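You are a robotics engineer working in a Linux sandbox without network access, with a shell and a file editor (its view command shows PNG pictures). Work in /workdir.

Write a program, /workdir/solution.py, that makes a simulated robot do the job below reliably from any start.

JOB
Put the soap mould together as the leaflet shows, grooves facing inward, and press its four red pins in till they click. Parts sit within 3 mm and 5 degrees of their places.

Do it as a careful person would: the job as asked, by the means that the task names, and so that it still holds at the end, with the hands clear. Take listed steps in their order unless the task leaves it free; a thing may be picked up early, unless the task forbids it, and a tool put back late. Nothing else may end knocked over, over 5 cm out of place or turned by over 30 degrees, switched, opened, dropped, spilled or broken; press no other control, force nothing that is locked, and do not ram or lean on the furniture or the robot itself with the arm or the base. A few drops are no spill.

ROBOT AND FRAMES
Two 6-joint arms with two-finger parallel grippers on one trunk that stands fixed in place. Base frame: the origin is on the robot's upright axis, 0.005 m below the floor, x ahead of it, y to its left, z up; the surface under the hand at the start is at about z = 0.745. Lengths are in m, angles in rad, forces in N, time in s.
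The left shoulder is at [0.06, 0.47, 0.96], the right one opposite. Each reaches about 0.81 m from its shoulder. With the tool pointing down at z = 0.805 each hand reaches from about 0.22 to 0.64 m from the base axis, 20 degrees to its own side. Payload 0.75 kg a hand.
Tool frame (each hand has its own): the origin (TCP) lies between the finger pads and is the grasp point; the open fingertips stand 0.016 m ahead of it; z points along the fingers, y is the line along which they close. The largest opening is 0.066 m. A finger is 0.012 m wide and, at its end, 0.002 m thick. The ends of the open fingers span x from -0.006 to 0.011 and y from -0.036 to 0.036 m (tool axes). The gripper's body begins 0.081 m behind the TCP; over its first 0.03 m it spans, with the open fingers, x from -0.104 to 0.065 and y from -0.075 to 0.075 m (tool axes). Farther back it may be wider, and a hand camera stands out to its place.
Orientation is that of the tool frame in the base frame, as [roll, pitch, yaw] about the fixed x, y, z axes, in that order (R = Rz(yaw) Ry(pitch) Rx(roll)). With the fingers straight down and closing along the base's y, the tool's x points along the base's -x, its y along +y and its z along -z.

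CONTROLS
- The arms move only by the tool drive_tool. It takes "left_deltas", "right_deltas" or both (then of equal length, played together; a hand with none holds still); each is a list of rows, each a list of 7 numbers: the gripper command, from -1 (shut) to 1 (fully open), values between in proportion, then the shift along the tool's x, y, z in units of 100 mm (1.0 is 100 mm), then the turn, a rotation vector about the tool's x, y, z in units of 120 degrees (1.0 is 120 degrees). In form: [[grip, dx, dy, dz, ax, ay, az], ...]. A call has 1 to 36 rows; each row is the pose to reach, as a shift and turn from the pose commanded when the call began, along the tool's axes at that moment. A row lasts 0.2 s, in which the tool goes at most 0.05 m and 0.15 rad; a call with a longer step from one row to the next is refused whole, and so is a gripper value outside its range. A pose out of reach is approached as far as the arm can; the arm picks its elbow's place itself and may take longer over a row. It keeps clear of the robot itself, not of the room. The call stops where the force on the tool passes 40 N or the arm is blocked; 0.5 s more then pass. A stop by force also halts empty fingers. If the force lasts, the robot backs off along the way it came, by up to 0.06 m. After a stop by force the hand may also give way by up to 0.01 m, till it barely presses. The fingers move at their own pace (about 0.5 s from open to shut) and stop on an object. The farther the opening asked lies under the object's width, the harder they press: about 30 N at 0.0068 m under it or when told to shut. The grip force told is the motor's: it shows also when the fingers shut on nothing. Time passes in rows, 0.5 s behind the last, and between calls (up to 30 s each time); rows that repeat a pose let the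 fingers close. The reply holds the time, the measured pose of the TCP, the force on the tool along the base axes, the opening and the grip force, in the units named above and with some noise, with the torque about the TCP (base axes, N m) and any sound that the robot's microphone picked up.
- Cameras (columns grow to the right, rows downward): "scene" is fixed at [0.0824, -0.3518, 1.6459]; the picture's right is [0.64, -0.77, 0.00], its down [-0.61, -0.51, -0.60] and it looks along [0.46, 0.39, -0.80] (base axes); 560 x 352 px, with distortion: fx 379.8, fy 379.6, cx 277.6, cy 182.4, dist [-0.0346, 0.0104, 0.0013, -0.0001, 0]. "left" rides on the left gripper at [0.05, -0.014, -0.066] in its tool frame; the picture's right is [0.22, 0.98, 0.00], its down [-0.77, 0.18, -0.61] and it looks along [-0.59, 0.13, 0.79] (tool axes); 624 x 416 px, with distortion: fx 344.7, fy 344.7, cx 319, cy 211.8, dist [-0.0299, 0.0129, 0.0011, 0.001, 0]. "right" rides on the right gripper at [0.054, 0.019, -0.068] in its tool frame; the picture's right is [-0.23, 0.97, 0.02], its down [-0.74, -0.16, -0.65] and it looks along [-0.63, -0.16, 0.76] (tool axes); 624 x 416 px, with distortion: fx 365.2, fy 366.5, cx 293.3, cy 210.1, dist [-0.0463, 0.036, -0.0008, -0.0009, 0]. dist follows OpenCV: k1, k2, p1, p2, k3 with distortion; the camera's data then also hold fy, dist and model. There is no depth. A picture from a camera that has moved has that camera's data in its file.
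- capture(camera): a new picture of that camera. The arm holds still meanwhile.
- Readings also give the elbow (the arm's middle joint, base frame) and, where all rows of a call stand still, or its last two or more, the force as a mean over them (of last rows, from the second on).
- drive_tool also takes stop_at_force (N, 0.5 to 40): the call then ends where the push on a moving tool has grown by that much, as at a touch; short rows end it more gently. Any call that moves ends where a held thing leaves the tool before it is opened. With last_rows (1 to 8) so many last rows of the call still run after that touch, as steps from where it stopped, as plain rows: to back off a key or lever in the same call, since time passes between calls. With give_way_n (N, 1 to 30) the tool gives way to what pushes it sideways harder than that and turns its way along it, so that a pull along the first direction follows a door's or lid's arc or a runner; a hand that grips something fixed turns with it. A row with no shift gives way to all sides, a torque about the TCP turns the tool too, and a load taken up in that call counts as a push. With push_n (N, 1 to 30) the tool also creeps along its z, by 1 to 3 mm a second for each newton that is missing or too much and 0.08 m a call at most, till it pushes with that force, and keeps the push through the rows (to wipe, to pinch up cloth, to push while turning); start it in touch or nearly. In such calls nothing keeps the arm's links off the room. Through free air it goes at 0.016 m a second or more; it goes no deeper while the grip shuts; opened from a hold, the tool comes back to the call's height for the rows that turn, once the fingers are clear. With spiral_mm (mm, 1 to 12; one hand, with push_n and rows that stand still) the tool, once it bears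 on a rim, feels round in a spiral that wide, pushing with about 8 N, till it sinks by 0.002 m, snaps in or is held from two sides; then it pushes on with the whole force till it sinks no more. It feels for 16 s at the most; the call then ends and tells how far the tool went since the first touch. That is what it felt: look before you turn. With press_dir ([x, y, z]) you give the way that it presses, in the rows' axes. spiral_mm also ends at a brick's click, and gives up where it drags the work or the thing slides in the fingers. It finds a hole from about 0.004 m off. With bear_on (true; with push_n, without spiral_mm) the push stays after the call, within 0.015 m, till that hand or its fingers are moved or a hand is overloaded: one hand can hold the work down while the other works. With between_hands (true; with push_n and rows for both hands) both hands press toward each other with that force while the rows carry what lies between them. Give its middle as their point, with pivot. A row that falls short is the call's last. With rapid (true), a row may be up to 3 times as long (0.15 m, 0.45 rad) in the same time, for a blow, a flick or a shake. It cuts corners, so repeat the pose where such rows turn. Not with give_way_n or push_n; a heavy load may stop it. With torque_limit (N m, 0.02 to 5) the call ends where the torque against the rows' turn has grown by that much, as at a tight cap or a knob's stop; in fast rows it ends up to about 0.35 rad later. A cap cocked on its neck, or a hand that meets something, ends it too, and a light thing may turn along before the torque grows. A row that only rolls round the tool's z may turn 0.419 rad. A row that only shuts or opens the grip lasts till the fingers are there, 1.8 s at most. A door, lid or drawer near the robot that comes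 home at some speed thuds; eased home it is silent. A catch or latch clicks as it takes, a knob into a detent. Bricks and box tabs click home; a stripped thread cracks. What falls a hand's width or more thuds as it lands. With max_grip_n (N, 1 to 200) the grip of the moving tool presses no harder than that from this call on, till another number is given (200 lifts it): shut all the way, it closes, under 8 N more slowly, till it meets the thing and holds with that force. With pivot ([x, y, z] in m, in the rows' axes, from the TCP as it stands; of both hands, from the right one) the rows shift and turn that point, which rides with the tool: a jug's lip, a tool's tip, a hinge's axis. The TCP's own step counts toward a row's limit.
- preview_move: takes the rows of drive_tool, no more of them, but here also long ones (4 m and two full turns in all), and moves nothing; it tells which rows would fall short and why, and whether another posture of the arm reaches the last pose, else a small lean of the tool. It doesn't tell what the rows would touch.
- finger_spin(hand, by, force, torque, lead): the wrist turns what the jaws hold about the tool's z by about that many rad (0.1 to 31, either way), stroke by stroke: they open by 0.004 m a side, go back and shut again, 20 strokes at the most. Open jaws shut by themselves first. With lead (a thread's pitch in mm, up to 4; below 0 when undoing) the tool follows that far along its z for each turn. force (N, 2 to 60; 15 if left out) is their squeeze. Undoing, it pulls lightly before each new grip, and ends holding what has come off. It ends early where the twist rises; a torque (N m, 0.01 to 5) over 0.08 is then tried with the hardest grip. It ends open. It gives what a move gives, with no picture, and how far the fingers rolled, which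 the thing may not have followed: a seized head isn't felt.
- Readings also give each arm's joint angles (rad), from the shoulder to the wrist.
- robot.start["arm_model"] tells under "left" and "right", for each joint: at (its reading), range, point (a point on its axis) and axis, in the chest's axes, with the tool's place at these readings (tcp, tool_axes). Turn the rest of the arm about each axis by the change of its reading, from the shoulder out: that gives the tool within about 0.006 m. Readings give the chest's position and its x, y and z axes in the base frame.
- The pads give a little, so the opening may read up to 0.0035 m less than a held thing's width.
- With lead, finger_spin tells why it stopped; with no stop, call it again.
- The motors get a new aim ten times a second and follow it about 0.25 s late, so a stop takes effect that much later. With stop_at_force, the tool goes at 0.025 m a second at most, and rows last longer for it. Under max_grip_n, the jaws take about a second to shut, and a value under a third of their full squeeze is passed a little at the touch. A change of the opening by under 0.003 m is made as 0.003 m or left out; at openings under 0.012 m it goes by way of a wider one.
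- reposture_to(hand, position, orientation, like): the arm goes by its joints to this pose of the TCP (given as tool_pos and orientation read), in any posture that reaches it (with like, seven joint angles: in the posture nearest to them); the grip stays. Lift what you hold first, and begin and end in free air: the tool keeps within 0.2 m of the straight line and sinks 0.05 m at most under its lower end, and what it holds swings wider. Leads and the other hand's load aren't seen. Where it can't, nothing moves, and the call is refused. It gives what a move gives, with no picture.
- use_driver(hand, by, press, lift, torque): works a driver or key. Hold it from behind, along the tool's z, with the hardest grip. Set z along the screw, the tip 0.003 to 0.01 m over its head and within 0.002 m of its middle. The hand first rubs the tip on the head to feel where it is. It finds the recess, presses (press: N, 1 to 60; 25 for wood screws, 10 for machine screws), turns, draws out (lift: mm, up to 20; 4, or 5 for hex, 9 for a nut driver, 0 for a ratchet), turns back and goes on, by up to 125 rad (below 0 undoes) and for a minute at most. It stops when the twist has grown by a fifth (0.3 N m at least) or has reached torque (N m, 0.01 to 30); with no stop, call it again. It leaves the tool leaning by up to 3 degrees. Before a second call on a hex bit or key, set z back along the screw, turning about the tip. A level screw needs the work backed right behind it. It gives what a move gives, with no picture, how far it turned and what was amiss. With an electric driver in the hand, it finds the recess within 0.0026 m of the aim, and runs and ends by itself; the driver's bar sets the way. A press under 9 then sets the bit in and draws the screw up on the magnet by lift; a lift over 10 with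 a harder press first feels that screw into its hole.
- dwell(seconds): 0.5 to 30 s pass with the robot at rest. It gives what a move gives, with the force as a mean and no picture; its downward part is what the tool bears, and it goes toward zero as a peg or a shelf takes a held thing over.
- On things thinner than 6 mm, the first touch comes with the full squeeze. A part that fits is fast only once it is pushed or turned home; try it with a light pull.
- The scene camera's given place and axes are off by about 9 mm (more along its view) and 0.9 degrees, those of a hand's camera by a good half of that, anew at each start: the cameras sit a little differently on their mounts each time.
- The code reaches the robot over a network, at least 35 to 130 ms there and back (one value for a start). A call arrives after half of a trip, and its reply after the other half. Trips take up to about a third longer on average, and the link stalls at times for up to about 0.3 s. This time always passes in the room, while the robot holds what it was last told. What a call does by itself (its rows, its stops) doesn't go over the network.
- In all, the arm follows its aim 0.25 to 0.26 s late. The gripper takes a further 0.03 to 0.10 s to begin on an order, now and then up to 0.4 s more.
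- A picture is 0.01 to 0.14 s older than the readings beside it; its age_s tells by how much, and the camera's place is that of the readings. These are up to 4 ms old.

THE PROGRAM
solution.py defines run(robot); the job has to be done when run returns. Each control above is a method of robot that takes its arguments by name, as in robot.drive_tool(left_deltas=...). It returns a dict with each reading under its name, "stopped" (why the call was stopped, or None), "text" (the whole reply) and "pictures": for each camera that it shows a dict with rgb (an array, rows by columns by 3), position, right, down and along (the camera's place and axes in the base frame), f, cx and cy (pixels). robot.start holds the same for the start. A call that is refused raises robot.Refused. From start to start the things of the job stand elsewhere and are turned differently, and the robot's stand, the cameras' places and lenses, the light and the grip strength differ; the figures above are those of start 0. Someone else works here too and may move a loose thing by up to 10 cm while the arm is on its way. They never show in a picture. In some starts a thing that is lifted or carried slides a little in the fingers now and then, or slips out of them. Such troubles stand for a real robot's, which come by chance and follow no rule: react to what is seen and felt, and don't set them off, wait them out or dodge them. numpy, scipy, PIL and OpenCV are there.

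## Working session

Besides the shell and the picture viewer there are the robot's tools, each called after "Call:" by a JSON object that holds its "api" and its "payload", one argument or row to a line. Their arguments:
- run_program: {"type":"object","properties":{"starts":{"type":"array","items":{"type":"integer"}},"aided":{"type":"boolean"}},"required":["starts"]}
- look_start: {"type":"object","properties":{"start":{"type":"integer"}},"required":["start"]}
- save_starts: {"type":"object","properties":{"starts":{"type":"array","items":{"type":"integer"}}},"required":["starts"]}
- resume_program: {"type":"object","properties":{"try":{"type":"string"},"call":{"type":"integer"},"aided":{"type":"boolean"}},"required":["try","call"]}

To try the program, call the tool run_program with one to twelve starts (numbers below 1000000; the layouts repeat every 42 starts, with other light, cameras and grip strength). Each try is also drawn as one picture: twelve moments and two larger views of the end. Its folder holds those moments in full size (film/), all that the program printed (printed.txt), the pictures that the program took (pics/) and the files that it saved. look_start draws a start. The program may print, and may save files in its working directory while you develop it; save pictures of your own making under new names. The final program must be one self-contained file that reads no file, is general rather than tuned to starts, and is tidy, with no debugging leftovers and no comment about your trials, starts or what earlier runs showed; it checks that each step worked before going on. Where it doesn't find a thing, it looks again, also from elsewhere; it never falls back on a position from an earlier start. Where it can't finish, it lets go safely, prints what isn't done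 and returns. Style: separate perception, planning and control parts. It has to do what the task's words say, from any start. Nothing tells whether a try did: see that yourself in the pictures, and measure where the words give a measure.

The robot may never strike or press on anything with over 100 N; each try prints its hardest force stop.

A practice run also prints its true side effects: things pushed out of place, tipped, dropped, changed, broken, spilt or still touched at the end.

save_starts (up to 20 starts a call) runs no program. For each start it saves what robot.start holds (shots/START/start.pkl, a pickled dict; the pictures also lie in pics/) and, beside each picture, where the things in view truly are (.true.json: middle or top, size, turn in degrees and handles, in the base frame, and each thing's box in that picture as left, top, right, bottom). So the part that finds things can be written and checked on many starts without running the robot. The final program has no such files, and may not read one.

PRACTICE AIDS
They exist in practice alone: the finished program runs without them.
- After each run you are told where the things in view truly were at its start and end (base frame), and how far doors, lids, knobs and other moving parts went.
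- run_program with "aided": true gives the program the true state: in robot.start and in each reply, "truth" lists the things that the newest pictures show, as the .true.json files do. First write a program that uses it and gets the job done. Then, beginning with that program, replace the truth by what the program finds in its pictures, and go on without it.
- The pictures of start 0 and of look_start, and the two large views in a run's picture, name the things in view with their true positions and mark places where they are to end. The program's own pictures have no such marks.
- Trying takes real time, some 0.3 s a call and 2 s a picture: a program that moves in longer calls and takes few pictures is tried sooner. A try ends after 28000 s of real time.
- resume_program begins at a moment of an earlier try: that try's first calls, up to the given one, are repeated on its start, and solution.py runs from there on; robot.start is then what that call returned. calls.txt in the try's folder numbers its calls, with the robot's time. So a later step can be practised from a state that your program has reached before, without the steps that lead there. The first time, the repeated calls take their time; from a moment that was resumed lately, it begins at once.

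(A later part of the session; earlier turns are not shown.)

```bash
cd /workdir && cat src/h_*.py
```

```text
# ==================================================================================================
# Planning: grasps, and the route of a part from the table to its seat
# ==================================================================================================

HOVER = 0.06  # how far over a grasp or a seat the straight moves begin
STAND_OFF = 0.006  # how far from a part a push begins
HAND_OVER_COST, PUT_DOWN_COST = 4.0, 4.5
LEANS = np.array([0, 4, 7, 10, 13]) * DEG  # a long wall let go at such a lean settles upright
SHAFT_HOLDS = 32, 22  # where a pin may be taken by its shaft, in mm from its point
FINGER_LEVELS = np.array([16, 12, 8, 4, 0, -5, -10, -16, -23, -32, -42, -52]) * MM


@dataclass
class Grasps:
    """Ways to hold a part: the TCP's poses in the part's frame, the widths gripped, and costs."""
    poses: np.ndarray
    widths: np.ndarray
    costs: np.ndarray

    def __getitem__(self, index):
        return Grasps(self.poses[index], self.widths[index], self.costs[index])


def bar_grasps(part):
    """Grasps over any long edge or face of a wall or divider, tilted along its length."""
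    size_x, size_y, size_z = part.size
    places = span(size_x / 2 - (0.032 if "wall" in part.kind else 0.014), 0.014)
    tilts = -41, -35, -27, -15, 0, 15, 27, 35, 41
    across = grid(places, tilts, (0, 180), [0], (0.021, 0.014), [size_y], [size_z])
    below = grid(span(0.04, 0.04), (-50, -25, 0, 25, 50), (0, 180), [180], [0.015], [size_y], [size_z])
    flat = grid(span(0.04, 0.04), (-20, 0, 20), (0, 180), (-90, 90), [min(size_y, 0.011)], [size_z], [size_y])
    place, tilt, flip, roll, depth, width, height = np.vstack([across, below, flat]).T
    poses = (shift(place, 0, size_z / 2) @ turn("x", roll * DEG) @ shift(z=height / 2 - depth)
             @ turn("y", np.pi + tilt * DEG) @ turn("z", flip * DEG) @ shift(z=-FINGERTIP))
    lever = 0.055 if "wall" in part.kind else 0.06
    return Grasps(poses, width, (place / lever) ** 2 + (tilt / 50) ** 2 + 0.7 * (depth < 0.02))


def pin_grasps(part):
    """Grasps on the head, which serve to set the pin, and on the shaft, which serve to pass it on."""
    heights = np.array([PIN_LENGTH - HEAD_LENGTH / 2, *SHAFT_HOLDS]) * MM * part.scale
    height, tilt, flip, roll = grid(heights, (0, 25, 40, 48, 54, 60, 72, 85, 100, 115, 130), (0, 180),
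                                    (0, 90, 180, 270)).T
    head = height == heights[0]
    poses = (shift(z=height) @ turn("z", roll * DEG) @ turn("y", np.pi + tilt * DEG) @ turn("z", flip * DEG)
             @ shift(z=np.where(head, 0.005, 0.0035) - FINGERTIP))
    return Grasps(poses, 2 * np.where(head, HEAD_RADIUS, PIN_RADIUS) * MM * part.scale, 1.0 * ~head)


def grasps_of(part):
    return pin_grasps(part) if part.kind == "pin" else bar_grasps(part)


def grasp_of(arm):
    """The grasp by which an arm holds its load."""
    return Grasps(inverse(arm.hold)[None], np.array([arm.opening + 0.002]), np.zeros(1))


def shortage(value, enough, least):
    """A cost that grows to 1 as a value falls from enough to the least that will do."""
    return np.where(value < least, np.inf, (np.maximum(enough - value, 0) / (enough - least)) ** 2)


def reach_costs(arm, tools, margin):
    """Costs of the postures for these tool poses and for hovering over them."""
    costs = [shortage(joint_margin(arm.solve(shift(z=z) @ tools)), 0.35, margin) for z in (0, HOVER + 0.03)]
    return 1.5 * np.maximum(*costs)


def stretch_costs(arm, tools):
    """Costs of fine work at these tool poses: the straighter the arm, the less sure its moves."""
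    return 28 * shortage(arm.solve(shift(z=0.03) @ tools)[..., 2], 1.1, 0.33)


def body_costs(bench, arm, tools, least, ignore=()):
    """Costs of coming near the robot's platform, or near the things with anything but the fingers."""
    centres, radii = arm.balls(arm.solve(tools), 0.025)
    body, to_platform = slice(2 * len(FINGER_BALLS), None), box_distance(centres, *PLATFORM) - radii
    gaps = np.minimum(bench.clearance(centres[:, body], radii[body], ignore), to_platform.min(1))
    return shortage(gaps, 0.022, least)


def lowest_tip(tools, openings):
    """The height of the lowest corner of the fingertips."""
    _, half_width, _, thickness = FINGER[0]
    up = tools[..., 2, :]
    return (up[..., 3] + FINGERTIP * up[..., 2] - half_width * np.abs(up[..., 0])
            - (openings / 2 + thickness) * np.abs(up[..., 1]))


def finger_room(bench, tools, openings, ignore, levels=FINGER_LEVELS):
    """How far the fingers stay from the things near them as they come straight down to these poses."""
    points = finger_points(0, levels).reshape(-1, 3)
    outward = np.outer(np.repeat([0.5, -0.5], len(points) // 2), [0, 1, 0])
    points = apply(tools, points + openings[:, None, None] * outward)
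    points = np.concatenate([points + [0, 0, z] for z in (0, 0.008, 0.02, 0.035)], 1)
    return bench.clearance(points, 0, ignore, table=False)


def pick_variants(part):
    """The poses, from where a part rests, into which the closing fingers may turn it; and their costs."""
    if part.kind == "pin":
        swivels, leans = np.vstack([grid([0], sorted(span(42, 7), key=abs)),
                                    grid((-20, 20, -35, 35), (0, -12, 12))]).T * DEG
        pivot = inverse(part.pose) @ shift(*apply(part.pose, [0, 0, np.mean(SHAFT_HOLDS) * MM]))
        rolls = turn("z", np.arctan2(part.pose[2, 1], part.pose[2, 0]) + leans)
        return pivot @ turn("z", swivels) @ inverse(pivot) @ rolls, 4 * np.abs(leans) + 15 * np.abs(swivels)
    leans = np.array([0, -8, 8, -15, 15, -22, 22] if "wall" in part.kind else [0, -4, 4, -8, 8]) * DEG
    pivot = shift(z=part.size[2] / 2) @ shift(*0.008 * part.pose[2, :3])
    return pivot @ turn("x", leans) @ inverse(pivot), 2 * (leans != 0) + (leans / (8 * DEG)) ** 2


def pick_openings(bench, part, tools, widths):
    """For each grasp, the opening that best clears the part and its neighbours, and a cost."""
    margins, costs = np.array([0.007, 0.005, 0.0035, 0.0025]), []
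    if part.kind == "pin":  # only its shaft swivels surely
        skew = np.abs(tools[:, :3, 1] @ part.pose[:3, 2])
        barred, widths = (skew > 0.1) & (widths > 0.01), widths + 0.026 * skew
    else:
        barred, widths = False, widths + 0.012 * np.abs(tools[:, 2, 1])
    for margin in margins:
        tips = finger_room(bench, tools, widths + 2 * margin, [part], FINGER_LEVELS[:1])
        flanks = finger_room(bench, tools, widths + 2 * margin, [part])
        costs.append(3 * shortage(margin, 0.007, 0.002) + 4 * shortage(tips, 0.006, 0)
                     + 6 * shortage(flanks, 0.004, -0.003 if part.kind == "pin" else -0.009))
    return widths + 2 * margins[np.argmin(costs, 0)], np.where(barred, np.inf, np.min(costs, 0))


def pick_costs(bench, arm, part, grasps):
    """Costs (variants x grasps) of picking a part up; a variant is tried only where it may be better."""
    variants, extras = pick_variants(part)
    table = np.full((len(variants), len(grasps.poses)), np.inf)
    for k, (variant, extra) in enumerate(zip(variants, extras)):
        tools = part.pose @ variant @ grasps.poses
        costs = extra + reach_costs(arm, tools, 0.1) + shortage(-np.abs(tools[:, 2, 1]), -0.1, -0.75)
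        costs += 3 * shortage(lowest_tip(tools, grasps.widths + 0.008) - bench.table, 0.001, -0.0045)
        if (left := costs < table.min(0)).any():
            costs[left] += body_costs(bench, arm, tools[left], 0.005)
        if (left := costs < table.min(0)).any():
            table[k, left] = costs[left] + pick_openings(bench, part, tools[left], grasps.widths[left])[1]
    return table


def seat_variants(part):
    """The poses, from its seat, in which a part may be let go; and their costs."""
    if part.kind == "long wall":
        edge = shift(y=part.size[1] / 2)
        off_liner = shift(y=-(0.1 + LINER[2] * np.tan(LEANS)) * MM)
        return off_liner @ edge @ turn("x", -LEANS) @ inverse(edge), (LEANS > 0) + (LEANS / (8 * DEG)) ** 2
    steps = {"short wall": 1, "pin": 24}.get(part.kind, 2)
    return turn("z", np.arange(steps) * 2 * np.pi / steps), np.zeros(steps)


def place_costs(bench, arm, part, index, grasps, margin=0.1):
    """Costs (variants x grasps) of setting a part into a seat."""
    variants, extra = seat_variants(part)
    proud = shift(z=0.006 * (part.kind == "pin"))
    tools = ((proud @ bench.seat_pose(part.kind, index) @ variants)[:, None] @ grasps.poses).reshape(-1, 4, 4)
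    costs = np.where(tools[:, 2, 2] < -0.35, np.repeat(extra, len(grasps.poses)) + 1 + tools[:, 2, 2], np.inf)
    if (left := np.isfinite(costs)).any():
        costs[left] += reach_costs(arm, tools[left], margin) + stretch_costs(arm, tools[left])
    if (left := np.isfinite(costs)).any():
        costs[left] += body_costs(bench, arm, tools[left], 0.06 * margin)
    if (left := np.isfinite(costs)).any():
        openings = np.tile(grasps.widths, len(variants))[left] + 0.012
        costs[left] += shortage(finger_room(bench, tools[left], openings, [part]), 0.008, 0.035 * margin)
    return costs.reshape(len(variants), -1)


def plan_press(bench, pin):
    """The arm, and its pose, with the edge of its shut fingertips on a pin's head."""
    azimuth, tilt, flip = grid(np.arange(0, 360, 15), np.arange(8, 62, 4), (0, 180)).T * DEG
    tools = (shift(*pin.top) @ turn("z", azimuth) @ turn("y", np.pi - tilt)
             @ shift(-FINGER[0, 1], 0, -FINGERTIP) @ turn("z", flip))
    home = shift(z=-bench.misses(pin)[0, 2]) @ tools
    costs = np.array([reach_costs(arm, tools, 0.08) + body_costs(bench, arm, home, 0.004, [pin])
                      + 2 * tilt ** 2 + bench.whim(len(tools)) for arm in bench.arms])
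    if not np.isfinite(costs.min()):
        raise Setback("no hand reaches the pin's head")
    hand, k = np.unravel_index(costs.argmin(), costs.shape)
    return bench.arms[hand], tools[k]


def touching_poses(bench, part, spot, way, opening):
    """Poses in which a finger touches a part at a spot, or with its flank near it; openings and costs."""
    azimuth, tilt, roll = grid(np.arange(0, 360, 15), np.arange(5, 56, 7), np.arange(0, 360, 20)).T * DEG
    tools = turn("z", azimuth) @ turn("y", np.pi - tilt) @ turn("z", roll)
    corners = apply(tools, finger_points(opening, FINGER_LEVELS[:1])[0])
    tools[:, :3, 3] = spot - corners[range(len(tools)), (corners @ way).argmax(1)]
    tools = tools[np.max([joint_margin(arm.solve(tools)) for arm in bench.arms], 0) > 0]
    edges = finger_points(opening, np.arange(FINGERTIP, -0.04, -0.003)).reshape(-1, 3)
    skin = apply(tools, np.r_[edges, edges * [0.3, 1, 1]]) - spot
    ahead, thickness = skin @ way, np.abs(way @ part.pose[:3, :3]) @ part.size
    aside = skin - ahead[..., None] * way
    facing = (part.distance(spot + 0.004 * way + aside) < 0.001) & (ahead < thickness + 2 * STAND_OFF)
    depths = facing * (ahead + 0.06 * length(aside))
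    wedging = (depths / (length(aside) + 0.001)).max(1)
    costs = 6 * shortage(-wedging, 0, -0.7) + depths.max(1) / 0.004 + 2 * (1 + tools[:, 2, 2])
    return shift(*np.outer(-way, (facing * ahead).max(1))) @ tools, np.full(len(tools), opening), costs


def plan_push(bench, part, spots, step):
    """The arm, its pose and its opening to push a part by a step at one of some spots; or None."""
    options = [touching_poses(bench, part, spot, unit(step), opening) for spot in spots for opening in (0, 0.045)]
    tools, openings, costs = map(np.concatenate, zip(*options))
    lowest = lowest_tip(tools, openings) - bench.base.pose[2, 3] - BOARD[2] * MM
    costs += 0.8 * (openings > 0) + shortage(lowest, 0.005, -0.008) + np.abs(lowest) / 0.015  # lest it tip over
    for way in (step, -STAND_OFF * unit(step)):
        costs += shortage(finger_room(bench, shift(*way) @ tools, openings, [part]), 0.006, 0.002)
    costs = np.array([costs + reach_costs(arm, tools, 0.06) + 0.2 * stretch_costs(arm, tools)
                      + body_costs(bench, arm, tools, 0.006) + bench.whim(len(tools)) for arm in bench.arms])
    if not np.isfinite(costs).any():
        return None
    hand, k = np.unravel_index(costs.argmin(), costs.shape)
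    note(" push plan", costs.min(), hand, openings[k], part.pose[:3, :3].T @ tools[k, :3, 2], part.pose[:3, :3].T @ tools[k, :3, 1], apply(inverse(part.pose) @ tools[k], [0, openings[k] / 2, FINGERTIP]) / MM)  #DBG
    return bench.arms[hand], tools[k], openings[k]


def helpful_pushes(bench, wall):
    """Pushes that may make a short wall drop home: how much each does, the part, its spots, way and length."""
    mates = [part for part in bench.mould if part.kind == "long wall"]
    proper, actual = bench.crossings(wall.kind, wall.seat, (LAP, "long wall"))
    along, across, sunk = apply(inverse(wall.pose), actual).T / wall.scale / MM
    sides, lodged = np.sign(along), sunk < 3
    overhangs, misses = CORNER_Y - np.abs(along), bench.misses(wall) / MM
    splays = ((actual - proper) * unit(proper - proper.mean(0))).sum(1) / MM
    note(" STUCK", "overhang", overhangs, "across", across, "sunk", sunk, "splay", splays)  #DBG
    for k, (mate, side) in enumerate(zip(mates, sides)):
        if lodged.any():
            room = overhangs[k] + splays[k] + LINER_PLAY + NOTCH_PLAY
            end = [[side * wall.shape.high[0] / MM, 0, 18 + sunk[k] * 0.8]]
            yield min(side * (sides * overhangs)[lodged].mean(), room), wall, end, [-side, 0, 0], room
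        if lodged[k]:
            room, end = splays[k] + LINER_PLAY, np.sign(apply(inverse(mate.pose), actual[k])[0])
            spots = grid(end * np.array([130, 80, 30, -20]), [-WALL_THICKNESS / 2], (12, 34))
            yield min(-overhangs[k], room), mate, spots, [0, 1, 0], room
        on_liner = 2 < LAP - sunk[k] < 7
        if not lodged.any() and LAP - sunk[k] > 2:
            yield -0.5 * on_liner, wall, [[side * 62, 0, WALL_HEIGHT]], [0, 0, -1], 3
        for way in (-1, 1) if lodged[k] else (-1,) if on_liner else ():
            need = way * across[k] if lodged[k] else misses[int(side > 0), 1] + 0.5
            spots = grid(side * np.array([56, 100]), [-way * WALL_THICKNESS / 2], [12 if lodged[k] else 24])
            yield need - 0.5 * lodged.any(), wall, spots, [0, way, 0], max(need, 0.5)


def plan_coax(bench, wall):
    """The arm, its pose and opening, the part and the step of the push that is likeliest to help."""
    pushes = list(helpful_pushes(bench, wall))
    merits = [push[0] + 0.4 * wall.pushes * bench.dice.random() for push in pushes]
    for k in np.argsort(merits)[::-1]:
        _, part, spots, way, distance = pushes[k]
        step = apply(turn("z", yaw_of(part.pose)), way) * (distance + min(0.8 + 0.3 * wall.pushes, 2)) * MM
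        note(" COAX", np.array(merits), part.kind, np.array(way), distance)  #DBG
        if plan := plan_push(bench, part, apply(part.pose, np.multiply(spots, MM * part.scale)), step):
            return *plan, part, step
    raise Setback("the short wall is stuck")


def meeting_poses(bench, part):
    """Poses between the arms at which a part may change hands."""
    angles = grid(np.arange(0, 360, 30), (-90, -45, 0, 45, 90), np.arange(0, 360, 45)) * DEG
    angles = angles[(np.abs(angles[:, 1]) < 1) | (angles[:, 2] == 0)]
    attitudes = turn("z", angles[:, 0]) @ turn("y", angles[:, 1]) @ turn("x", angles[:, 2])
    places = shift(*grid([0.38], (-0.07, 0.07), [bench.table + 0.17]).T)
    return (places[:, None] @ attitudes @ shift(z=-part.size[2] / 2)).reshape(-1, 4, 4)


def meeting_costs(bench, arm, grasps, poses):
    """Costs (grasps x poses) of holding a part at meeting poses, and of drawing back from them."""
    tools = poses @ grasps.poses[:, None]
    costs = np.where(tools[..., 2, 2] < 0.15, 1 + tools[..., 2, 2], np.inf)
    for back in (0, HOVER):
        left = np.isfinite(costs)
        costs[left] += shortage(joint_margin(arm.solve(tools[left] @ shift(z=-back))), 0.5, 0.2)
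    hand, left = arm.hand_balls(0.04), np.isfinite(costs)
    lowest = (apply(tools[left], hand[:, :3])[..., 2] - hand[:, 3]).min(1)
    costs[left] += shortage(lowest - bench.table, 0.12, 0.06)
    return costs


def hand_over_costs(bench, part, giver, given, taken):
    """Costs (given x taken grasps) of passing a part to the other hand."""
    def hands(arm, grasps, back):
        balls = np.array([arm.hand_balls(width + 0.014) for width in grasps.widths])
        return apply(grasps.poses @ shift(z=-back), balls[..., :3]), balls[0, :, 3]

    poses, taker = meeting_poses(bench, part), bench.other(giver)
    coming = [hands(taker, taken, back) for back in np.linspace(0, HOVER, 4)]
    waiting, radii = hands(giver, given, 0)
    gaps = np.min([[gap_between((centres, radii), balls) for centres in waiting] for balls in coming], 0)
    taking = meeting_costs(bench, taker, taken, poses)
    best = np.array([(giving + taking).min(1) for giving in meeting_costs(bench, giver, given, poses)])
    return HAND_OVER_COST + 2 * shortage(gaps, 0.03, 0.008) + 0.3 * best


def plan_meeting(bench, giver, grasp):
    """The pose at which the giver is to hold its load out for the other hand to take it by a grasp."""
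    taker, poses = bench.other(giver), meeting_poses(bench, giver.load)
    held = grasp_of(giver)
    costs = meeting_costs(bench, giver, held, poses)[0] + meeting_costs(bench, taker, grasp[None], poses)[0]
    giving, taking = giver.solve(poses @ held.poses), taker.solve(poses @ grasp.poses)
    costs += 0.15 * (travel(giver.joints, giving) + travel(taker.joints, taking)) + 0.5 * (1 - poses[:, 2, 2])
    for k in np.argsort(costs)[:np.isfinite(costs).sum()]:
        balls = giver.balls(giving[k]), taker.balls(taking[k], grasp.widths + 0.014)
        free = min(bench.clearance(*giver.balls(giving[k], loaded=True)), bench.clearance(*balls[1]))
        if gap_between(*balls) > 0.004 and free > ELBOW_ROOM:
            return poses[k]
    raise Setback("the hands find no place to meet")


def resting_places(bench, part):
    """Poses in which a part may be put down on a free part of the table, and their costs."""
    x, y, yaw = grid(np.arange(0.26, 0.68, 0.05), np.arange(-0.42, 0.6, 0.06), np.arange(0, 360, 30)).T
    poses, balls = shift(x, y, bench.table) @ turn("z", yaw * DEG), part.balls()
    if part.kind == "pin":
        poses = poses @ shift(z=PIN_RADIUS * MM) @ turn("y", PIN_SLOPE - np.pi / 2)
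    gaps = bench.clearance(apply(poses, balls[:, :3]), balls[:, 3], table=False)
    insets = np.array([min(map(bench.inset, marks)) for marks in apply(poses, part.marks)])
    costs = 3 * shortage(gaps, 0.08, 0.025) + 3 * shortage(insets, 0.1, 0.04) + bench.whim(len(poses))
    best = np.argsort(costs)[:400]
    return poses[best], costs[best] + PUT_DOWN_COST


def table_costs(bench, arm, tools, widths):
    """Costs of holding a part by these tool poses while it rests on a free part of the table."""
    costs = 3 * shortage(lowest_tip(tools, widths + 0.008) - bench.table, 0.001, -0.003)
    costs += shortage(-tools[..., 2, 2], 0.7, 0.4)
    left = np.isfinite(costs)
    costs[left] += reach_costs(arm, tools[left], 0.1)
    return costs


def plan_put_down(bench, arm, poses, costs):
    """The cost and the tool's pose for putting its load down at the best of some resting places."""
    part, rolls = arm.load, np.arange(0, 360, 15 if arm.load.kind == "pin" else 90) * DEG
    if part.kind == "pin":
        variants, extra = turn("z", rolls), 0
    else:
        heights = np.abs(turn("x", rolls)[:, 2, :3]) @ part.size / 2
        variants = shift(z=heights) @ turn("x", rolls) @ shift(z=-heights[0])
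        extra = 30 * (rolls != 0) + 60 * ("divider" in part.kind)
    tools = poses[:, None] @ variants @ inverse(arm.hold)
    costs = costs[:, None] + extra + table_costs(bench, arm, tools, arm.opening)
    if (left := np.isfinite(costs)).any():
        costs[left] += body_costs(bench, arm, tools[left], 0.005)
    return costs.min(), tools.reshape(-1, 4, 4)[costs.argmin()]


def plan_lay_aside(bench, arm):
    """The tool's pose for putting down a load that is not wanted now."""
    cost, tool = plan_put_down(bench, arm, *resting_places(bench, arm.load))
    if not np.isfinite(cost):
        raise Setback(f"there is no room to put the {arm.load.kind} down")
    return tool


@dataclass
class Step:
    """The next thing to do with a part, and the cost of its whole route to a seat."""
    cost: float
    target: object  # a grasp, a pose of the tool or the index of a seat
    action: str
    arm: Arm
    part: Part


class Router:
    """Plans by which hands, grasps and halts on the table the parts of one kind go to their seats."""

    def __init__(self, bench, kind):
        self.bench, self.sample = bench, Part(kind, np.eye(4), bench.base.scale)
        grasps = grasps_of(self.sample)
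        self.grasps = {arm: grasps[arm.clears(self.sample, grasps.poses)] for arm in bench.arms}
        self.passes = {arm: hand_over_costs(bench, self.sample, arm, own, self.grasps[bench.other(arm)])
                       for arm, own in self.grasps.items()}

    def onward(self, index, places, handling):
        """The costs of going on to a seat: from each hand's grasps, and from each resting place."""
        bench, held, own = self.bench, {}, {}
        for arm, grasps in self.grasps.items():
            own[arm] = grasps.costs + 2 * bench.whim(len(grasps.costs))
            held[arm] = own[arm] + place_costs(bench, arm, self.sample, index, grasps).min(0)
        for arm in bench.arms * 3:
            resting = places + np.min([(handling[each] + held[each]).min(1) for each in bench.arms], 0)
            passed = (self.passes[arm] + held[bench.other(arm)]).min(1)
            halted = np.inf if "divider" in self.sample.kind else (handling[arm] + resting[:, None]).min(0)
            held[arm] = np.minimum(held[arm], own[arm] + np.minimum(passed, halted))
        return held, resting

    def steps_in_hand(self, arm, index, held, poses, resting):
        bench, part, other = self.bench, arm.load, self.bench.other(arm)
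        passed = hand_over_costs(bench, part, arm, grasp_of(arm), self.grasps[other])[0] + held[other]
        fitted = place_costs(bench, arm, part, index, grasp_of(arm), 0.03).min()
        return [Step(fitted + 2 * arm.failures ** 2, index, "fit", arm, part),
                Step(passed.min() + arm.failures ** 2, self.grasps[other][passed.argmin()], "hand over", arm, part),
                Step(*plan_put_down(bench, arm, poses, resting), "put down", arm, part)]

    def next_step(self, seats):
        """Shares the parts out among the open seats, and gives the step to begin with."""
        bench, kind, table = self.bench, self.sample.kind, []
        poses, places = resting_places(bench, self.sample)
        handling = {arm: table_costs(bench, arm, poses[:, None] @ grasps.poses, grasps.widths)
                    for arm, grasps in self.grasps.items()}
        onward = [self.onward(index, places, handling) for index in seats]
        for arm in [arm for arm in bench.arms if arm.load]:
            table.append([self.steps_in_hand(arm, index, held, poses, resting)
                          for index, (held, resting) in zip(seats, onward)])
        for part in [part for part in bench.loose if part.kind == kind]:
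            picks = {arm: pick_costs(bench, arm, part, grasps).min(0) for arm, grasps in self.grasps.items()}
            totals = [{arm: picks[arm] + held[arm] for arm in picks} for held, _ in onward]
            table.append([[Step(costs.min(), self.grasps[arm][costs.argmin()], "pick", arm, part)
                           for arm, costs in total.items()] for total in totals])
        table = [[min(steps, key=lambda step: step.cost) for steps in row] for row in table]
        costs = np.reshape([[min(step.cost, 999) for step in row] for row in table], (-1, len(seats)))
        note(" costs", costs)  #DBG
        ranked = [(table[j][k].action == "pick", k * ("long" in kind), costs[j, k], j, k)
                  for j, k in zip(*linear_sum_assignment(costs)) if costs[j, k] < 999]
        if not ranked or min(ranked)[0] and any(arm.load for arm in bench.arms):
            raise Setback(f"there is no way to put in a {kind}")
        *_, j, k = min(ranked)
        return table[j][k]


# ==================================================================================================
# Planning: making room, by drawing the base a little nearer or sliding the block off a pin
# ==================================================================================================

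DRAW_COST, SLIDE_COST = 3.0, 3.0
LEEWAY = 0.038  # how far either may end from where it stood
FRICTION_RADIUS = 0.15  # the distance from the base's middle at which the table's friction acts


def far_side_cost(bench):
    wall = Part("long wall", np.eye(4), bench.base.scale)
    grasps = grasps_of(wall)
    usable = [(arm, grasps[arm.clears(wall, grasps.poses)]) for arm in bench.arms]
    return min((place_costs(bench, arm, wall, 0, own) + own.costs).min() for arm, own in usable)


def drawn(base, hook, distance):
    """The base's pose after a point on it has been drawn some way toward the robot."""
    lever = np.array([-hook[1], hook[0]]) / FRICTION_RADIUS
    slide = np.linalg.solve(np.eye(2) + np.outer(lever, lever), [0, -distance])
    return base.pose @ shift(*slide) @ turn("z", lever @ slide / FRICTION_RADIUS)


def plan_hook(bench, arm, hook):
    """The tool's pose, and its cost, with the shut fingertips on the board just behind the liner."""
    azimuth, tilt, roll = grid(np.arange(-90, 91, 15), np.arange(15, 60, 5), np.arange(0, 360, 15)).T * DEG
    tools = turn("z", azimuth) @ turn("y", np.pi - tilt) @ turn("z", roll) @ shift(z=-FINGERTIP)
    tools = shift(*apply(bench.base.pose, hook + [0, 0.014, 0])) @ shift(z=-lowest_tip(tools, 0)) @ tools
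    costs = reach_costs(arm, tools, 0.1) + body_costs(bench, arm, tools, 0.008)
    costs += 8 * (tools[:, :3, 2] @ bench.base.pose[:3, 1]) ** 2
    return tools[costs.argmin()], costs.min()


def plan_draw(bench):
    """The arm, its pose, the point on the liner's far edge and the distance to draw it; or None."""
    base, pose = bench.base, bench.base.pose
    best, least = None, far_side_cost(bench)
    gaps = np.array([part.gap_to(base) for part in bench.loose])
    note("far side", least)  #DBG
    for along in span(0.09, 0.03) if least > DRAW_COST else ():
        hook = np.array([along, LINER[1] / 2 * MM, BOARD[2] * MM]) * base.scale
        tool, strain, arm = min(((*plan_hook(bench, arm, hook), arm) for arm in bench.arms), key=lambda plan: plan[1])
        for distance in np.arange(0.012, 0.06, 0.007):
            base.pose = drawn(base, hook, distance)
            stray = offset(base.pose, bench.homes["base"].pose)
            if length(stray[:2]) < LEEWAY and abs(stray[5]) < 20 * DEG:
                crowding = np.minimum(gaps, 0.012) - [part.gap_to(base) for part in bench.loose]
                cost = DRAW_COST + 0.2 * strain + far_side_cost(bench) + (crowding.max(initial=0) / 0.008) ** 2
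                if cost < least:
                    best, least = (arm, tool, hook, distance), cost
            base.pose = pose
    note("draw", least, *((best[0].side, best[1][:3, 2], best[2] / MM, best[3] / MM) if best else ()))  #DBG
    return best


def easiest_pick(bench, part):
    grasps = grasps_of(part)
    return min(pick_costs(bench, arm, part, grasps[arm.clears(part, grasps.poses)]).min() for arm in bench.arms)


def block_slides(bench, block):
    """The motions along the table that the block has room for, those that leave the pins freest first."""
    home = bench.homes.setdefault("block", Part("block", block.pose, block.scale))
    x, y, yaw = grid(span(0.04, 0.005), span(0.04, 0.005), span(0.16, 0.08)).T[:, None] * np.c_[0:1:4j]
    motions = shift(x, y) @ shift(*block.middle) @ turn("z", yaw) @ shift(*-block.middle)
    poses, costs = motions[-1] @ block.pose, 2 * np.hypot(x[-1], y[-1])
    insets = np.array([min(map(bench.inset, marks)) for marks in apply(np.r_[[block.pose], poses], block.marks)])
    free = (insets[1:] > min(insets[0], 0.03)) & (length(apply(motions[-1], block.middle) - home.middle) < LEEWAY)
    free &= np.abs(np.sin(yaw_of(poses) - yaw_of(home.pose))) < 0.3
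    for part in bench.resting:
        if part is not block and part.gap_to(block) < 0.09:
            balls = part.balls()
            gaps = block.distance(apply(inverse(motions) @ part.pose, balls[:, :3])) - balls[:, 3]
            free &= gaps.min((0, 2)) > min(gaps[0].min(), 0.007) - 0.001
            if part.kind == "pin":
                costs += shortage(gaps[-1], 0.05, -0.02).sum(1)
    return motions[-1, free][np.argsort(costs[free])]


def plan_slide(bench):
    """If the block makes a pin hard to take: the arm, the block, a grasp and the motion to slide it by."""
    for block in [part for part in bench.loose if part.kind == "block"]:
        near = [part for part in bench.loose if part.kind == "pin" and part.gap_to(block) < 0.03]
        if any(easiest_pick(bench, pin) > SLIDE_COST - 2 * bench.setbacks for pin in near):
            grasps = grasps_of(block)
            picks = [pick_costs(bench, arm, block, grasps)[0] + grasps.costs for arm in bench.arms]
            for motion in block_slides(bench, block)[:40]:
                tools = motion @ block.pose @ grasps.poses
                costs = np.add(picks, [body_costs(bench, arm, tools, 0.008) for arm in bench.arms])
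                costs += shortage(finger_room(bench, tools, grasps.widths + 0.008, [block]), 0.008, 0.002)
                if length(apply(motion, block.middle) - block.middle) < 0.008:
                    break
                if np.isfinite(costs.min()):
                    hand, k = np.unravel_index(costs.argmin(), costs.shape)
                    return bench.arms[hand], block, grasps[k], motion
    return None
```

```bash
cd /workdir && cat src/j_*.py
```

```text
# ==================================================================================================
# Control: looking, picking and handing over
# ==================================================================================================

PADS = shift(z=0.01)  # where a hand grips, from its TCP
TIP = (0, 0, FINGERTIP)
HAND_AIM = np.array([2, 1, 2, 55, 100, 40])  # tolerances for an open hand, in mm and mrad
GUIDED_AIM = np.array([0.35, 0.35, 0.9, 40, 25, 10])  # and for work among the parts of the mould


class Skills:
    def __init__(self, driver, bench):
        self.driver, self.bench = driver, bench

    def go(self, arm, posture):
        """Takes an arm to a posture through free air, sending the other one to rest if need be."""
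        other = self.bench.other(arm)
        crowded = gap_between(arm.balls(posture, loaded=True), other.balls()) < ELBOW_ROOM
        way = plan_transit(self.bench, arm, posture)
        if (crowded or way is None) and not other.load:
            if (away := plan_transit(self.bench, other, other.rest)) is not None:
                self.driver.transit(other, away)
                way = plan_transit(self.bench, arm, posture)
        if way is None:
            raise Setback(f"the {arm.side} arm finds no free way")
        self.driver.transit(arm, way)

    def stand_by(self, arm, postures, part=None):
        """Takes the free hand to where it can watch a part while the other arm takes some postures."""
        self.driver.jaws[arm] = arm.opening = FULL_OPENING
        self.go(arm, plan_watch(self.bench, arm, postures, part))

    def look(self, arm, target, distance, earlier=()):
        self.driver.jaws[arm] = arm.opening = FULL_OPENING
        self.go(arm, plan_look(self.bench, arm, target, distance, earlier))
        return self.driver.capture(arm)

    def reach(self, arm, goal, laxity):
        """Takes the open hand straight to a pose, to within some multiple of the usual tolerances."""
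        ran, touching = self.driver.glide(arm, goal, stop_at_force=20), self.driver.push[arm] > 5
        if not ran or touching and length(offset(arm.tool(), goal)[:3]) > 0.004:
            raise Setback(f"the {arm.side} hand met something")
        self.driver.hem_in(arm, touching)
        self.driver.settle(arm, PADS, goal @ PADS, laxity * HAND_AIM, tries=3)
        if length(offset(arm.tool() @ PADS, goal @ PADS)[:3]) > 0.008:
            raise Setback(f"the {arm.side} hand fell short")

    def rise(self, arm, height=HOVER):
        """Lifts the hand straight up by a height, or as far as the arm reaches."""
        goals = shift(z=np.linspace(0, height, 13)) @ arm.tool()
        self.driver.glide(arm, goals[np.cumprod(within_reach(arm, goals)).sum() - 1])

    def grip(self, arm, part, width):
        self.driver.set_jaws(arm, 0, rows=4)
        note(" grip", arm.opening / MM, width / MM, self.driver.reading[f"{arm.side}_gripper_force"])  #DBG
        if not max(width - 0.0055, EMPTY_OPENING) < arm.opening < width + 0.003:
            self.driver.set_jaws(arm, max(width, arm.opening) + 0.012)
            raise Setback(f"the {arm.side} hand missed the {part.kind}")
        arm.load, arm.hold, arm.failures = part, inverse(arm.tool()) @ part.pose, 0

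    def release(self, arm, room):
        arm.load = None
        self.driver.set_jaws(arm, min(arm.opening + room, FULL_OPENING), rows=3)
        self.driver.hem_in(arm, False)

    def take(self, arm, part, grasp):
        """Looks at a resting part twice, comes straight down on it and grips it."""
        driver, bench = self.driver, self.bench
        variant = pick_variants(part)[0][pick_costs(bench, arm, part, grasp[None]).argmin()]
        overview = self.look(arm, part.middle, 0.15 + 0.3 * part.size[0])
        if not track_part([overview], bench, part):
            raise Setback(f"the {part.kind} is not where it was")
        hovers = arm.solve(shift(z=HOVER + np.arange(4) * 0.02) @ part.pose @ variant @ grasp.poses)
        self.go(arm, hovers[np.minimum(bench.clearance(*arm.balls(hovers)), 0.008).argmax()])
        close_up = driver.capture(arm)
        if not track_part([overview, close_up], bench, part) or belied([close_up], bench, [part]):
            raise Setback(f"the {part.kind} has been moved")
        goal = part.pose @ variant @ grasp.poses
        driver.jaws[arm] = pick_openings(bench, part, goal[None], grasp.widths[None])[0][0]
        goal = shift(z=max(bench.table - lowest_tip(goal, driver.jaws[arm]) - 0.5 * MM, 0)) @ goal
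        self.reach(arm, shift(z=0.03) @ goal, 1.2)
        self.reach(arm, goal, 0.8)
        self.grip(arm, part, grasp.widths)
        arm.hold = arm.hold @ variant

    def pick(self, arm, part, grasp):
        self.take(arm, part, grasp)
        self.rise(arm, HOVER + 0.01)

    def slide(self, arm, part, grasp, motion):
        """Moves a part along the table without lifting it."""
        self.take(arm, part, grasp)
        try:
            self.driver.glide(arm, shift(z=0.001) @ motion @ arm.tool())
        finally:
            self.release(arm, 0.012)
        self.rise(arm)

    def hand_over(self, giver, grasp):
        driver, bench = self.driver, self.bench
        taker, part = bench.other(giver), giver.load
        self.go(giver, giver.solve(plan_meeting(bench, giver, grasp) @ inverse(giver.hold)))
        self.stand_by(taker, [giver.joints])
        views = [driver.capture(taker), driver.capture(giver)]
        find_load(views, bench, giver, carried=True)
        self.go(taker, taker.solve(part.pose @ grasp.poses @ shift(z=-HOVER)))
        views.append(driver.capture(taker))
        found = find_load(views, bench, giver)
        keep("hold", views, part, bench.parts)  #DBG
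        if not found:
            raise Setback(f"the {part.kind} cannot be made out in the {giver.side} hand")
        goal = part.pose @ grasp.poses
        driver.jaws[taker] = grasp.widths + 0.014
        try:
            self.reach(taker, goal @ shift(z=-0.03), 2)
            self.reach(taker, goal, 0.8)
            self.grip(taker, part, grasp.widths)
            self.release(giver, 0.018)
        finally:
            idle = giver if taker.load else taker
            driver.glide(idle, plan_retreat(bench, idle), LOADED_PACE)

    def put_down(self, arm, goal):
        driver, part = self.driver, arm.load
        self.go(arm, arm.solve(shift(z=HOVER + 0.02) @ goal))
        for height in (0.02, *np.arange(0.012, -0.011, -0.003)):
            if not driver.glide(arm, shift(z=height) @ goal) or driver.push[arm] > 3:
                break
        self.release(arm, 0.02)
        part.pose = goal @ arm.hold
        self.rise(arm)

    def press_home(self, pin):
        """Bears down on a pin with the shut fingertips, harder and harder till it clicks."""
        driver, bench = self.driver, self.bench
        arm, goal = plan_press(bench, pin)
        edge = apply(inverse(goal), pin.top)
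        driver.jaws[arm] = 0
        self.go(arm, arm.solve(shift(z=HOVER) @ goal))
        self.stand_by(bench.other(arm), [arm.joints, arm.solve(goal)], pin)
        self.inspect(pin)
        if pin.checked:
            return
        goal = shift(*pin.top - apply(goal, edge)) @ goal
        self.reach(arm, shift(z=0.006) @ goal, 0.7)
        driver.hem_in(arm)
        clicks, force, home = driver.clicks, 2, pin.top[2] - bench.misses(pin)[0, 2]
        point = apply(arm.tool(), edge)
        while driver.clicks == clicks and force < 36 and point[2] > home - 0.004:
            ran = driver.press(arm, point, np.r_[pin.top[:2], point[2] - 0.002], force)
            before, point = point, apply(arm.tool(), edge)
            note(" press", force, driver.push[arm], (point - np.r_[pin.top[:2], home]) / MM, np.array(driver.reading[f"{arm.side}_ft_force"]))  #DBG
            sunk = before[2] - point[2]
            force = max(force + 3 * (sunk < 0.0015) - 3 * (sunk > 0.004), 2) if ran else np.inf
        if driver.clicks > clicks and force < 36:  # the catch takes a little short of home
            driver.press(arm, point, np.r_[pin.top[:2], point[2] - 0.002], force)
        pin.checked = driver.clicks > clicks or abs(point[2] - home) < 0.0035
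        pin.pose = bench.seat_pose("pin", pin.seat) @ shift(z=0 if pin.checked else max(point[2] - home, 0))
        driver.press(arm, point, point + [0, 0, 0.006], -3)
        self.rise(arm)

    def coax_home(self, wall):
        """Gives a short wall that rests in the notches, or a wall under it, a push so that it drops home."""
        driver, bench = self.driver, self.bench
        arm, touch, opening, part, step = plan_coax(bench, wall)
        contact, back = inverse(part.pose) @ touch, shift(*-STAND_OFF * unit(step))
        wall.pushes += 1
        driver.jaws[arm] = opening
        self.go(arm, arm.solve(shift(z=HOVER) @ back @ touch))
        self.stand_by(bench.other(arm), [arm.joints, arm.solve(touch)], wall)
        self.inspect(wall)
        if wall.checked:
            return
        touch = part.pose @ contact
        self.reach(arm, shift(z=0.03) @ back @ touch, 1.5)
        self.reach(arm, shift(z=0.002) @ back @ touch, 1)
        goal = shift(*step) @ shift(z=-0.4 * length(step)) @ touch  # sinking, so as not to hold the wall up
        driver.hem_in(arm)
        driver.glide(arm, goal, CREEPING_PACE)
        lag = np.inf
        for _ in range(2):
            point = apply(arm.tool(), TIP)
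            left = apply(goal, TIP) - point
            note(" pushed", -left @ unit(step) / MM, -left / MM, np.array(driver.reading[f"{arm.side}_ft_force"]))  #DBG
            gain, lag = lag - left @ unit(step), left @ unit(step)
            if lag < 0.8 * MM or gain < 0.5 * MM:
                break
            driver.trim(arm, point, np.r_[left, 0, 0, 0], gauge(wall.pose, GUIDED_AIM), may_turn=False)
        note(" pushed", (apply(arm.tool(), TIP) - apply(goal, TIP)) @ unit(step) / MM, np.array(driver.reading[f"{arm.side}_ft_force"]))  #DBG
        driver.glide(arm, back @ arm.tool())
        self.rise(arm)
        self.inspect(wall)
        if not wall.checked and wall.pushes % 5 == 0:
            raise Setback("the short wall does not drop home")

    def inspect(self, part):
        """Measures where a part that has been let go in the mould has come to rest."""
        bench = self.bench
        views = [self.driver.capture(arm) for arm in bench.arms]
        found = find_seated(views, bench, part)
        keep("placed", views, part, bench.parts)  #DBG
        if found:
            track_mould(views, bench)
            bench.judge(part)
        if not found or part.seat is None:
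            raise Setback(f"the {part.kind} does not sit in its place")

    def draw_base(self, arm, tool, hook, distance):
        """Hooks the shut fingers behind the liner and draws the base toward the robot."""
        driver, base = self.driver, self.bench.base
        way, fingers = -base.pose[:3, 1], finger_points(0, np.linspace(FINGERTIP, 0, 17)).reshape(-1, 3)
        low = apply(inverse(base.pose) @ tool, fingers) - hook
        slack = low[low[:, 2] < LINER[2] * MM, 1].min()
        driver.jaws[arm] = 0
        self.go(arm, arm.solve(shift(z=HOVER) @ tool))
        self.reach(arm, shift(z=0.01) @ tool, 1.5)
        driver.glide(arm, shift(z=-0.004) @ tool)
        for aim in np.arange(0.004, slack + distance + 0.04, 0.004):
            ran = driver.drag(arm, shift(*aim * way) @ shift(z=-0.008) @ tool)
            moved = arm.tool()[:3, 3] - tool[:3, 3]
            note(" drag", aim / MM, moved @ base.pose[:3, :3] / MM, np.array(driver.reading[f"{arm.side}_ft_force"]))  #DBG
            if not ran or moved @ way > slack + distance - 0.003:
                break
        base.pose = drawn(base, hook, moved @ way - slack)
        self.rise(arm)


# ==================================================================================================
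# Control: setting a part into its seat while the other hand's camera watches
# ==================================================================================================

OVER, UNDER = 0.0022, 0.0028  # how far over a gate a part is centred, and how far under it is then sent
STEP_DOWN = 0.005  # so little that a part which is caught bears only a few newtons
FLOOR, LEDGE = (0.0, "base"), (LAP, "long wall")  # the seat and the notches' floor, taken as gates
HEAD_START = 0.005  # by which one end of a bar goes in before the other
LODGING = 5  # mm by which a short wall is set toward the robot, so that the notches guide and bear it
AIR_AIM = np.array([2, 2, 2, 15, 8, 3.5])  # tolerances for a bar in free air, in mm and mrad
PIN_AIM = np.array([2, 2, 2, 14, 14, 200])


class Fitting:
    """One hand's work of setting its load into a seat.

    The part is turned only in free air; among the other parts it is guided by pure shifts.
    """

    def __init__(self, skills, arm, index):
        self.skills, self.driver, self.bench = skills, skills.driver, skills.bench
        self.arm, self.part, self.index = arm, arm.load, index
        self.gates = GATES[self.part.kind][:1 if self.part.kind == "short wall" else None]
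        self.catches = dict.fromkeys([*self.gates, FLOOR, LEDGE], 0)  # how often it was caught at each
        self.seen = False  # whether the part has been made out since it was carried
        self.choose_variant(0)
        self.aim_at(self.gates[0])

    def choose_variant(self, reluctance):
        arm, variants = self.arm, seat_variants(self.part)[0]
        costs = place_costs(self.bench, arm, self.part, self.index, grasp_of(arm), 0.03)[:, 0]
        costs += reluctance * travel(arm.joints, arm.solve(self.seat @ variants @ inverse(arm.hold)))
        if not np.isfinite(costs.min()):
            raise Setback(f"the {self.part.kind} has slid too far in the fingers")
        self.variant = variants[costs.argmin()]

    def aim_at(self, gate):
        """Aims at a gate: clear of the liner, and elsewhere a little otherwise after each catch."""
        count = self.catches[gate]
        spiral = 0.15 * count * np.array([np.cos(2.4 * count), np.sin(2.4 * count)])
        self.aside = MM * np.array([0, -0.7 - 0.5 * min(count, 4)] if gate[1] == "base" else spiral)
        if self.part.kind == "short wall":
            sideways = -0.6 if gate == LEDGE else 0.35 * (-1) ** count * ((count % 7 + 1) // 2)
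            self.aside = MM * np.array([-LODGING * SEATS["short wall"][self.index][1, 0], sideways])
        self.gate, self.level = gate, gate[0] * MM * self.part.scale

    @property
    def seat(self):
        return self.bench.seat_pose(self.part.kind, self.index)

    def goal(self, height, tilt=0.0):
        """Where the part should be with its lower end at a height over the gate."""
        height += self.level + abs(tilt) * CORNER_Y * MM
        berth = self.bench.berth(self.part.kind, self.index, self.gate)
        return berth @ shift(*self.aside, height) @ turn("y", tilt) @ self.variant

    def leads(self):
        """The part's points that are to pass the gate, and their ways to where they are to pass it."""
        passing = self.seat @ shift(*self.aside, self.level) @ self.variant
        proper, actual = self.bench.crossings(self.part.kind, self.index, self.gate)
        points = apply(self.part.pose @ inverse(passing), proper)
        return points, actual - points

    def heights(self):
        return -self.leads()[1][:, 2]

    def pending(self):
        """Which of these points are not through: still over the gate, or gone down beside it."""
        astray = np.abs(self.leads()[1] @ self.seat[:3, :2]) / MM
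        return (self.heights() > -1.2 * MM) | (astray > (8, 2.5 if "divider" in self.part.kind else 8)).any(1)

    def watch(self):
        """Measures the part and the mould anew; tells whether the part was made out."""
        views = [self.driver.capture(arm) for arm in self.bench.arms]
        found = find_load(views, self.bench, self.arm, carried=not self.seen)
        self.seen |= found
        keep("watch", views, self.part, self.bench.parts)  #DBG
        track_mould(views, self.bench, self.arm if found else None)
        note(" AT", self.level / MM, -self.leads()[1] @ self.seat[:3, :3] / MM, "push", self.driver.push[self.arm], "" if found else "BLIND")  #DBG
        keep("watch", views, self.part, self.bench.parts)  #DBG
        return found

    def approach(self):
        arm, watcher = self.arm, self.bench.other(self.arm)
        heights = OVER, -self.level, HOVER + 0.015 - self.level
        postures = [arm.solve(self.goal(height) @ inverse(arm.hold)) for height in heights]
        self.skills.go(arm, postures[-1])
        self.skills.stand_by(watcher, postures)
        self.watch()
        self.choose_variant(1.0)

    def slant(self):
        """The tilt that sends one end ahead: that which is farther from the hand."""
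        if self.part.kind in ("pin", "long wall"):
            return 0.0
        side = -np.copysign(1, (self.variant @ inverse(self.arm.hold) @ PADS)[0, 3])
        return side * HEAD_START / length(np.subtract(*self.leads()[0]))

    def line_up(self):
        """Turns the part to suit its seat while it sinks through free air, the joints' play taken up."""
        arm, driver = self.arm, self.driver
        driver.hem_in(arm, False)
        for laxity in (1, 1.3, 1.8):
            tilt, tolerances = self.slant(), laxity * (PIN_AIM if self.part.kind == "pin" else AIR_AIM)
            for height in (0.036, 0.024):
                driver.glide(arm, self.goal(height, tilt) @ inverse(arm.hold))
            if not self.watch():
                raise Setback(f"the {self.part.kind} cannot be made out in the {arm.side} hand")
            for height in np.linspace(self.heights().min() - 0.003, 0.008, 5):
                if driver.settle(arm, arm.hold, self.goal(height, self.slant()), tolerances, tries=1):
                    return

    def guide(self, height, leading=slice(None), force=2, trims=4):
        """Shifts the part till its leading points are a height over the gate, or under it, or it bears."""
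        def wanted():
            ways = self.leads()[1][leading]
            return np.r_[ways.mean(0)[:2], height + (ways[:, 2].min() if height < 0 else ways[:, 2].max())]

        for extra in range(-int(abs(wanted()[2]) / STEP_DOWN), trims + 1):
            point, way, extra = self.leads()[0][leading].mean(0), wanted(), max(extra, 0)
            centred = length(way[:2]) < (0.4 + 0.06 * extra) * MM
            if way[2] > -1 * MM if height < 0 else centred and abs(way[2]) < 1.5 * MM:
                break
            way[2] = np.clip(way[2] - 0.6 * MM * extra * (height < 0), -STEP_DOWN, 2 * STEP_DOWN)
            self.driver.hem_in(self.arm, self.gate != self.gates[0] or self.heights().min() + way[2] < 1.5 * MM)
            self.driver.trim(self.arm, point, np.r_[way, 0, 0, 0], gauge(self.seat, GUIDED_AIM), may_turn=False)
            note("  guide", height / MM, -self.leads()[1] @ self.seat[:3, :3] / MM, self.driver.push[self.arm])  #DBG
            lag = self.leads()[0][leading, 2].mean() - point[2] - way[2]
            if lag > 1.5 * MM and self.driver.push[self.arm] > force:
                break

    def thread(self, gate):
        """Takes the part through a gate, its lower end first; tells whether the way down is open."""
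        first = gate == self.gates[0]
        self.aim_at(gate)
        for _ in range(4):
            pending, heights = self.pending(), self.heights()
            if not pending.any():
                break
            leading = pending & ((heights < heights[pending].min() + 0.0025) | (gate[1] == "base"))
            if not 0.8 * MM < heights[leading].min() < 0.006:
                self.guide(0.005, leading, trims=0)
                self.watch()
            self.guide(OVER, leading, trims=7)
            for depth in (UNDER, 1.6 * UNDER):  # farther, if it is too near the gate to tell
                self.guide(-min(depth, self.level), leading, force=2 if first and pending.all() else 3.5)
                self.watch()
                if not -2 * MM < self.heights()[leading].max() < -0.6 * MM:
                    break
            if self.pending()[leading].any():
                note("CAUGHT", self.part.kind, self.index, self.gate[0], leading, self.pending())  #DBG
                self.catches[gate] += 1
                if first and self.pending().all() or abs(self.part.pose[2, 0]) > 0.07:
                    return False
            self.aim_at(gate)
        note("THROUGH", self.part.kind, self.index, self.gate[0], self.pending(), "attempt", self.catches[gate])  #DBG
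        return not self.pending().any()

    def go_in(self):
        for _ in range(7):
            self.line_up()
            if all(self.thread(gate) for gate in self.gates):
                return
            self.aim_at(self.gates[0])
            self.guide(0.005, trims=0)
        raise Setback(f"the {self.part.kind} does not go in")

    def set_down(self):
        if self.part.kind == "pin":  # it would jam if it were held all the way
            return self.guide(0.012 - self.level)
        if self.part.kind == "short wall":  # it finds its laps best by its own weight
            self.aim_at(LEDGE)
            return self.guide(OVER, trims=1)
        self.aim_at(FLOOR)
        if self.part.kind != "long wall":
            self.aside = np.zeros(2)
            return self.guide(-0.1 * MM, force=5)
        for inward in (0.15 * MM, 0.8 * MM):  # till an end lies against the liner
            self.aside = np.array([0, inward])
            self.guide(0)
            self.watch()
            gaps = self.leads()[1] @ self.seat[:3, 1] - inward
            if gaps.min() < 0 or gaps.max() < 0.8 * MM:
                break

    def let_go(self):
        part = self.part
        self.skills.release(self.arm, 0.026 if part.kind == "long wall" else 0.014)
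        part.pose, part.seat = part.pose @ inverse(self.variant), self.index
        self.skills.rise(self.arm)

    def perform(self):
        self.approach()
        checkpoint(self.skills.job, "over")  #DBG
        try:
            self.go_in()
            self.set_down()
        except Setback:
            self.aim_at(self.gates[0])
            if not self.pending().any():  # to lift it now could carry other parts along
                self.let_go()
            raise
        self.let_go()
        if self.part.kind != "pin":
            self.driver.set_jaws(self.arm, FULL_OPENING, rows=1)
            self.skills.inspect(self.part)
```

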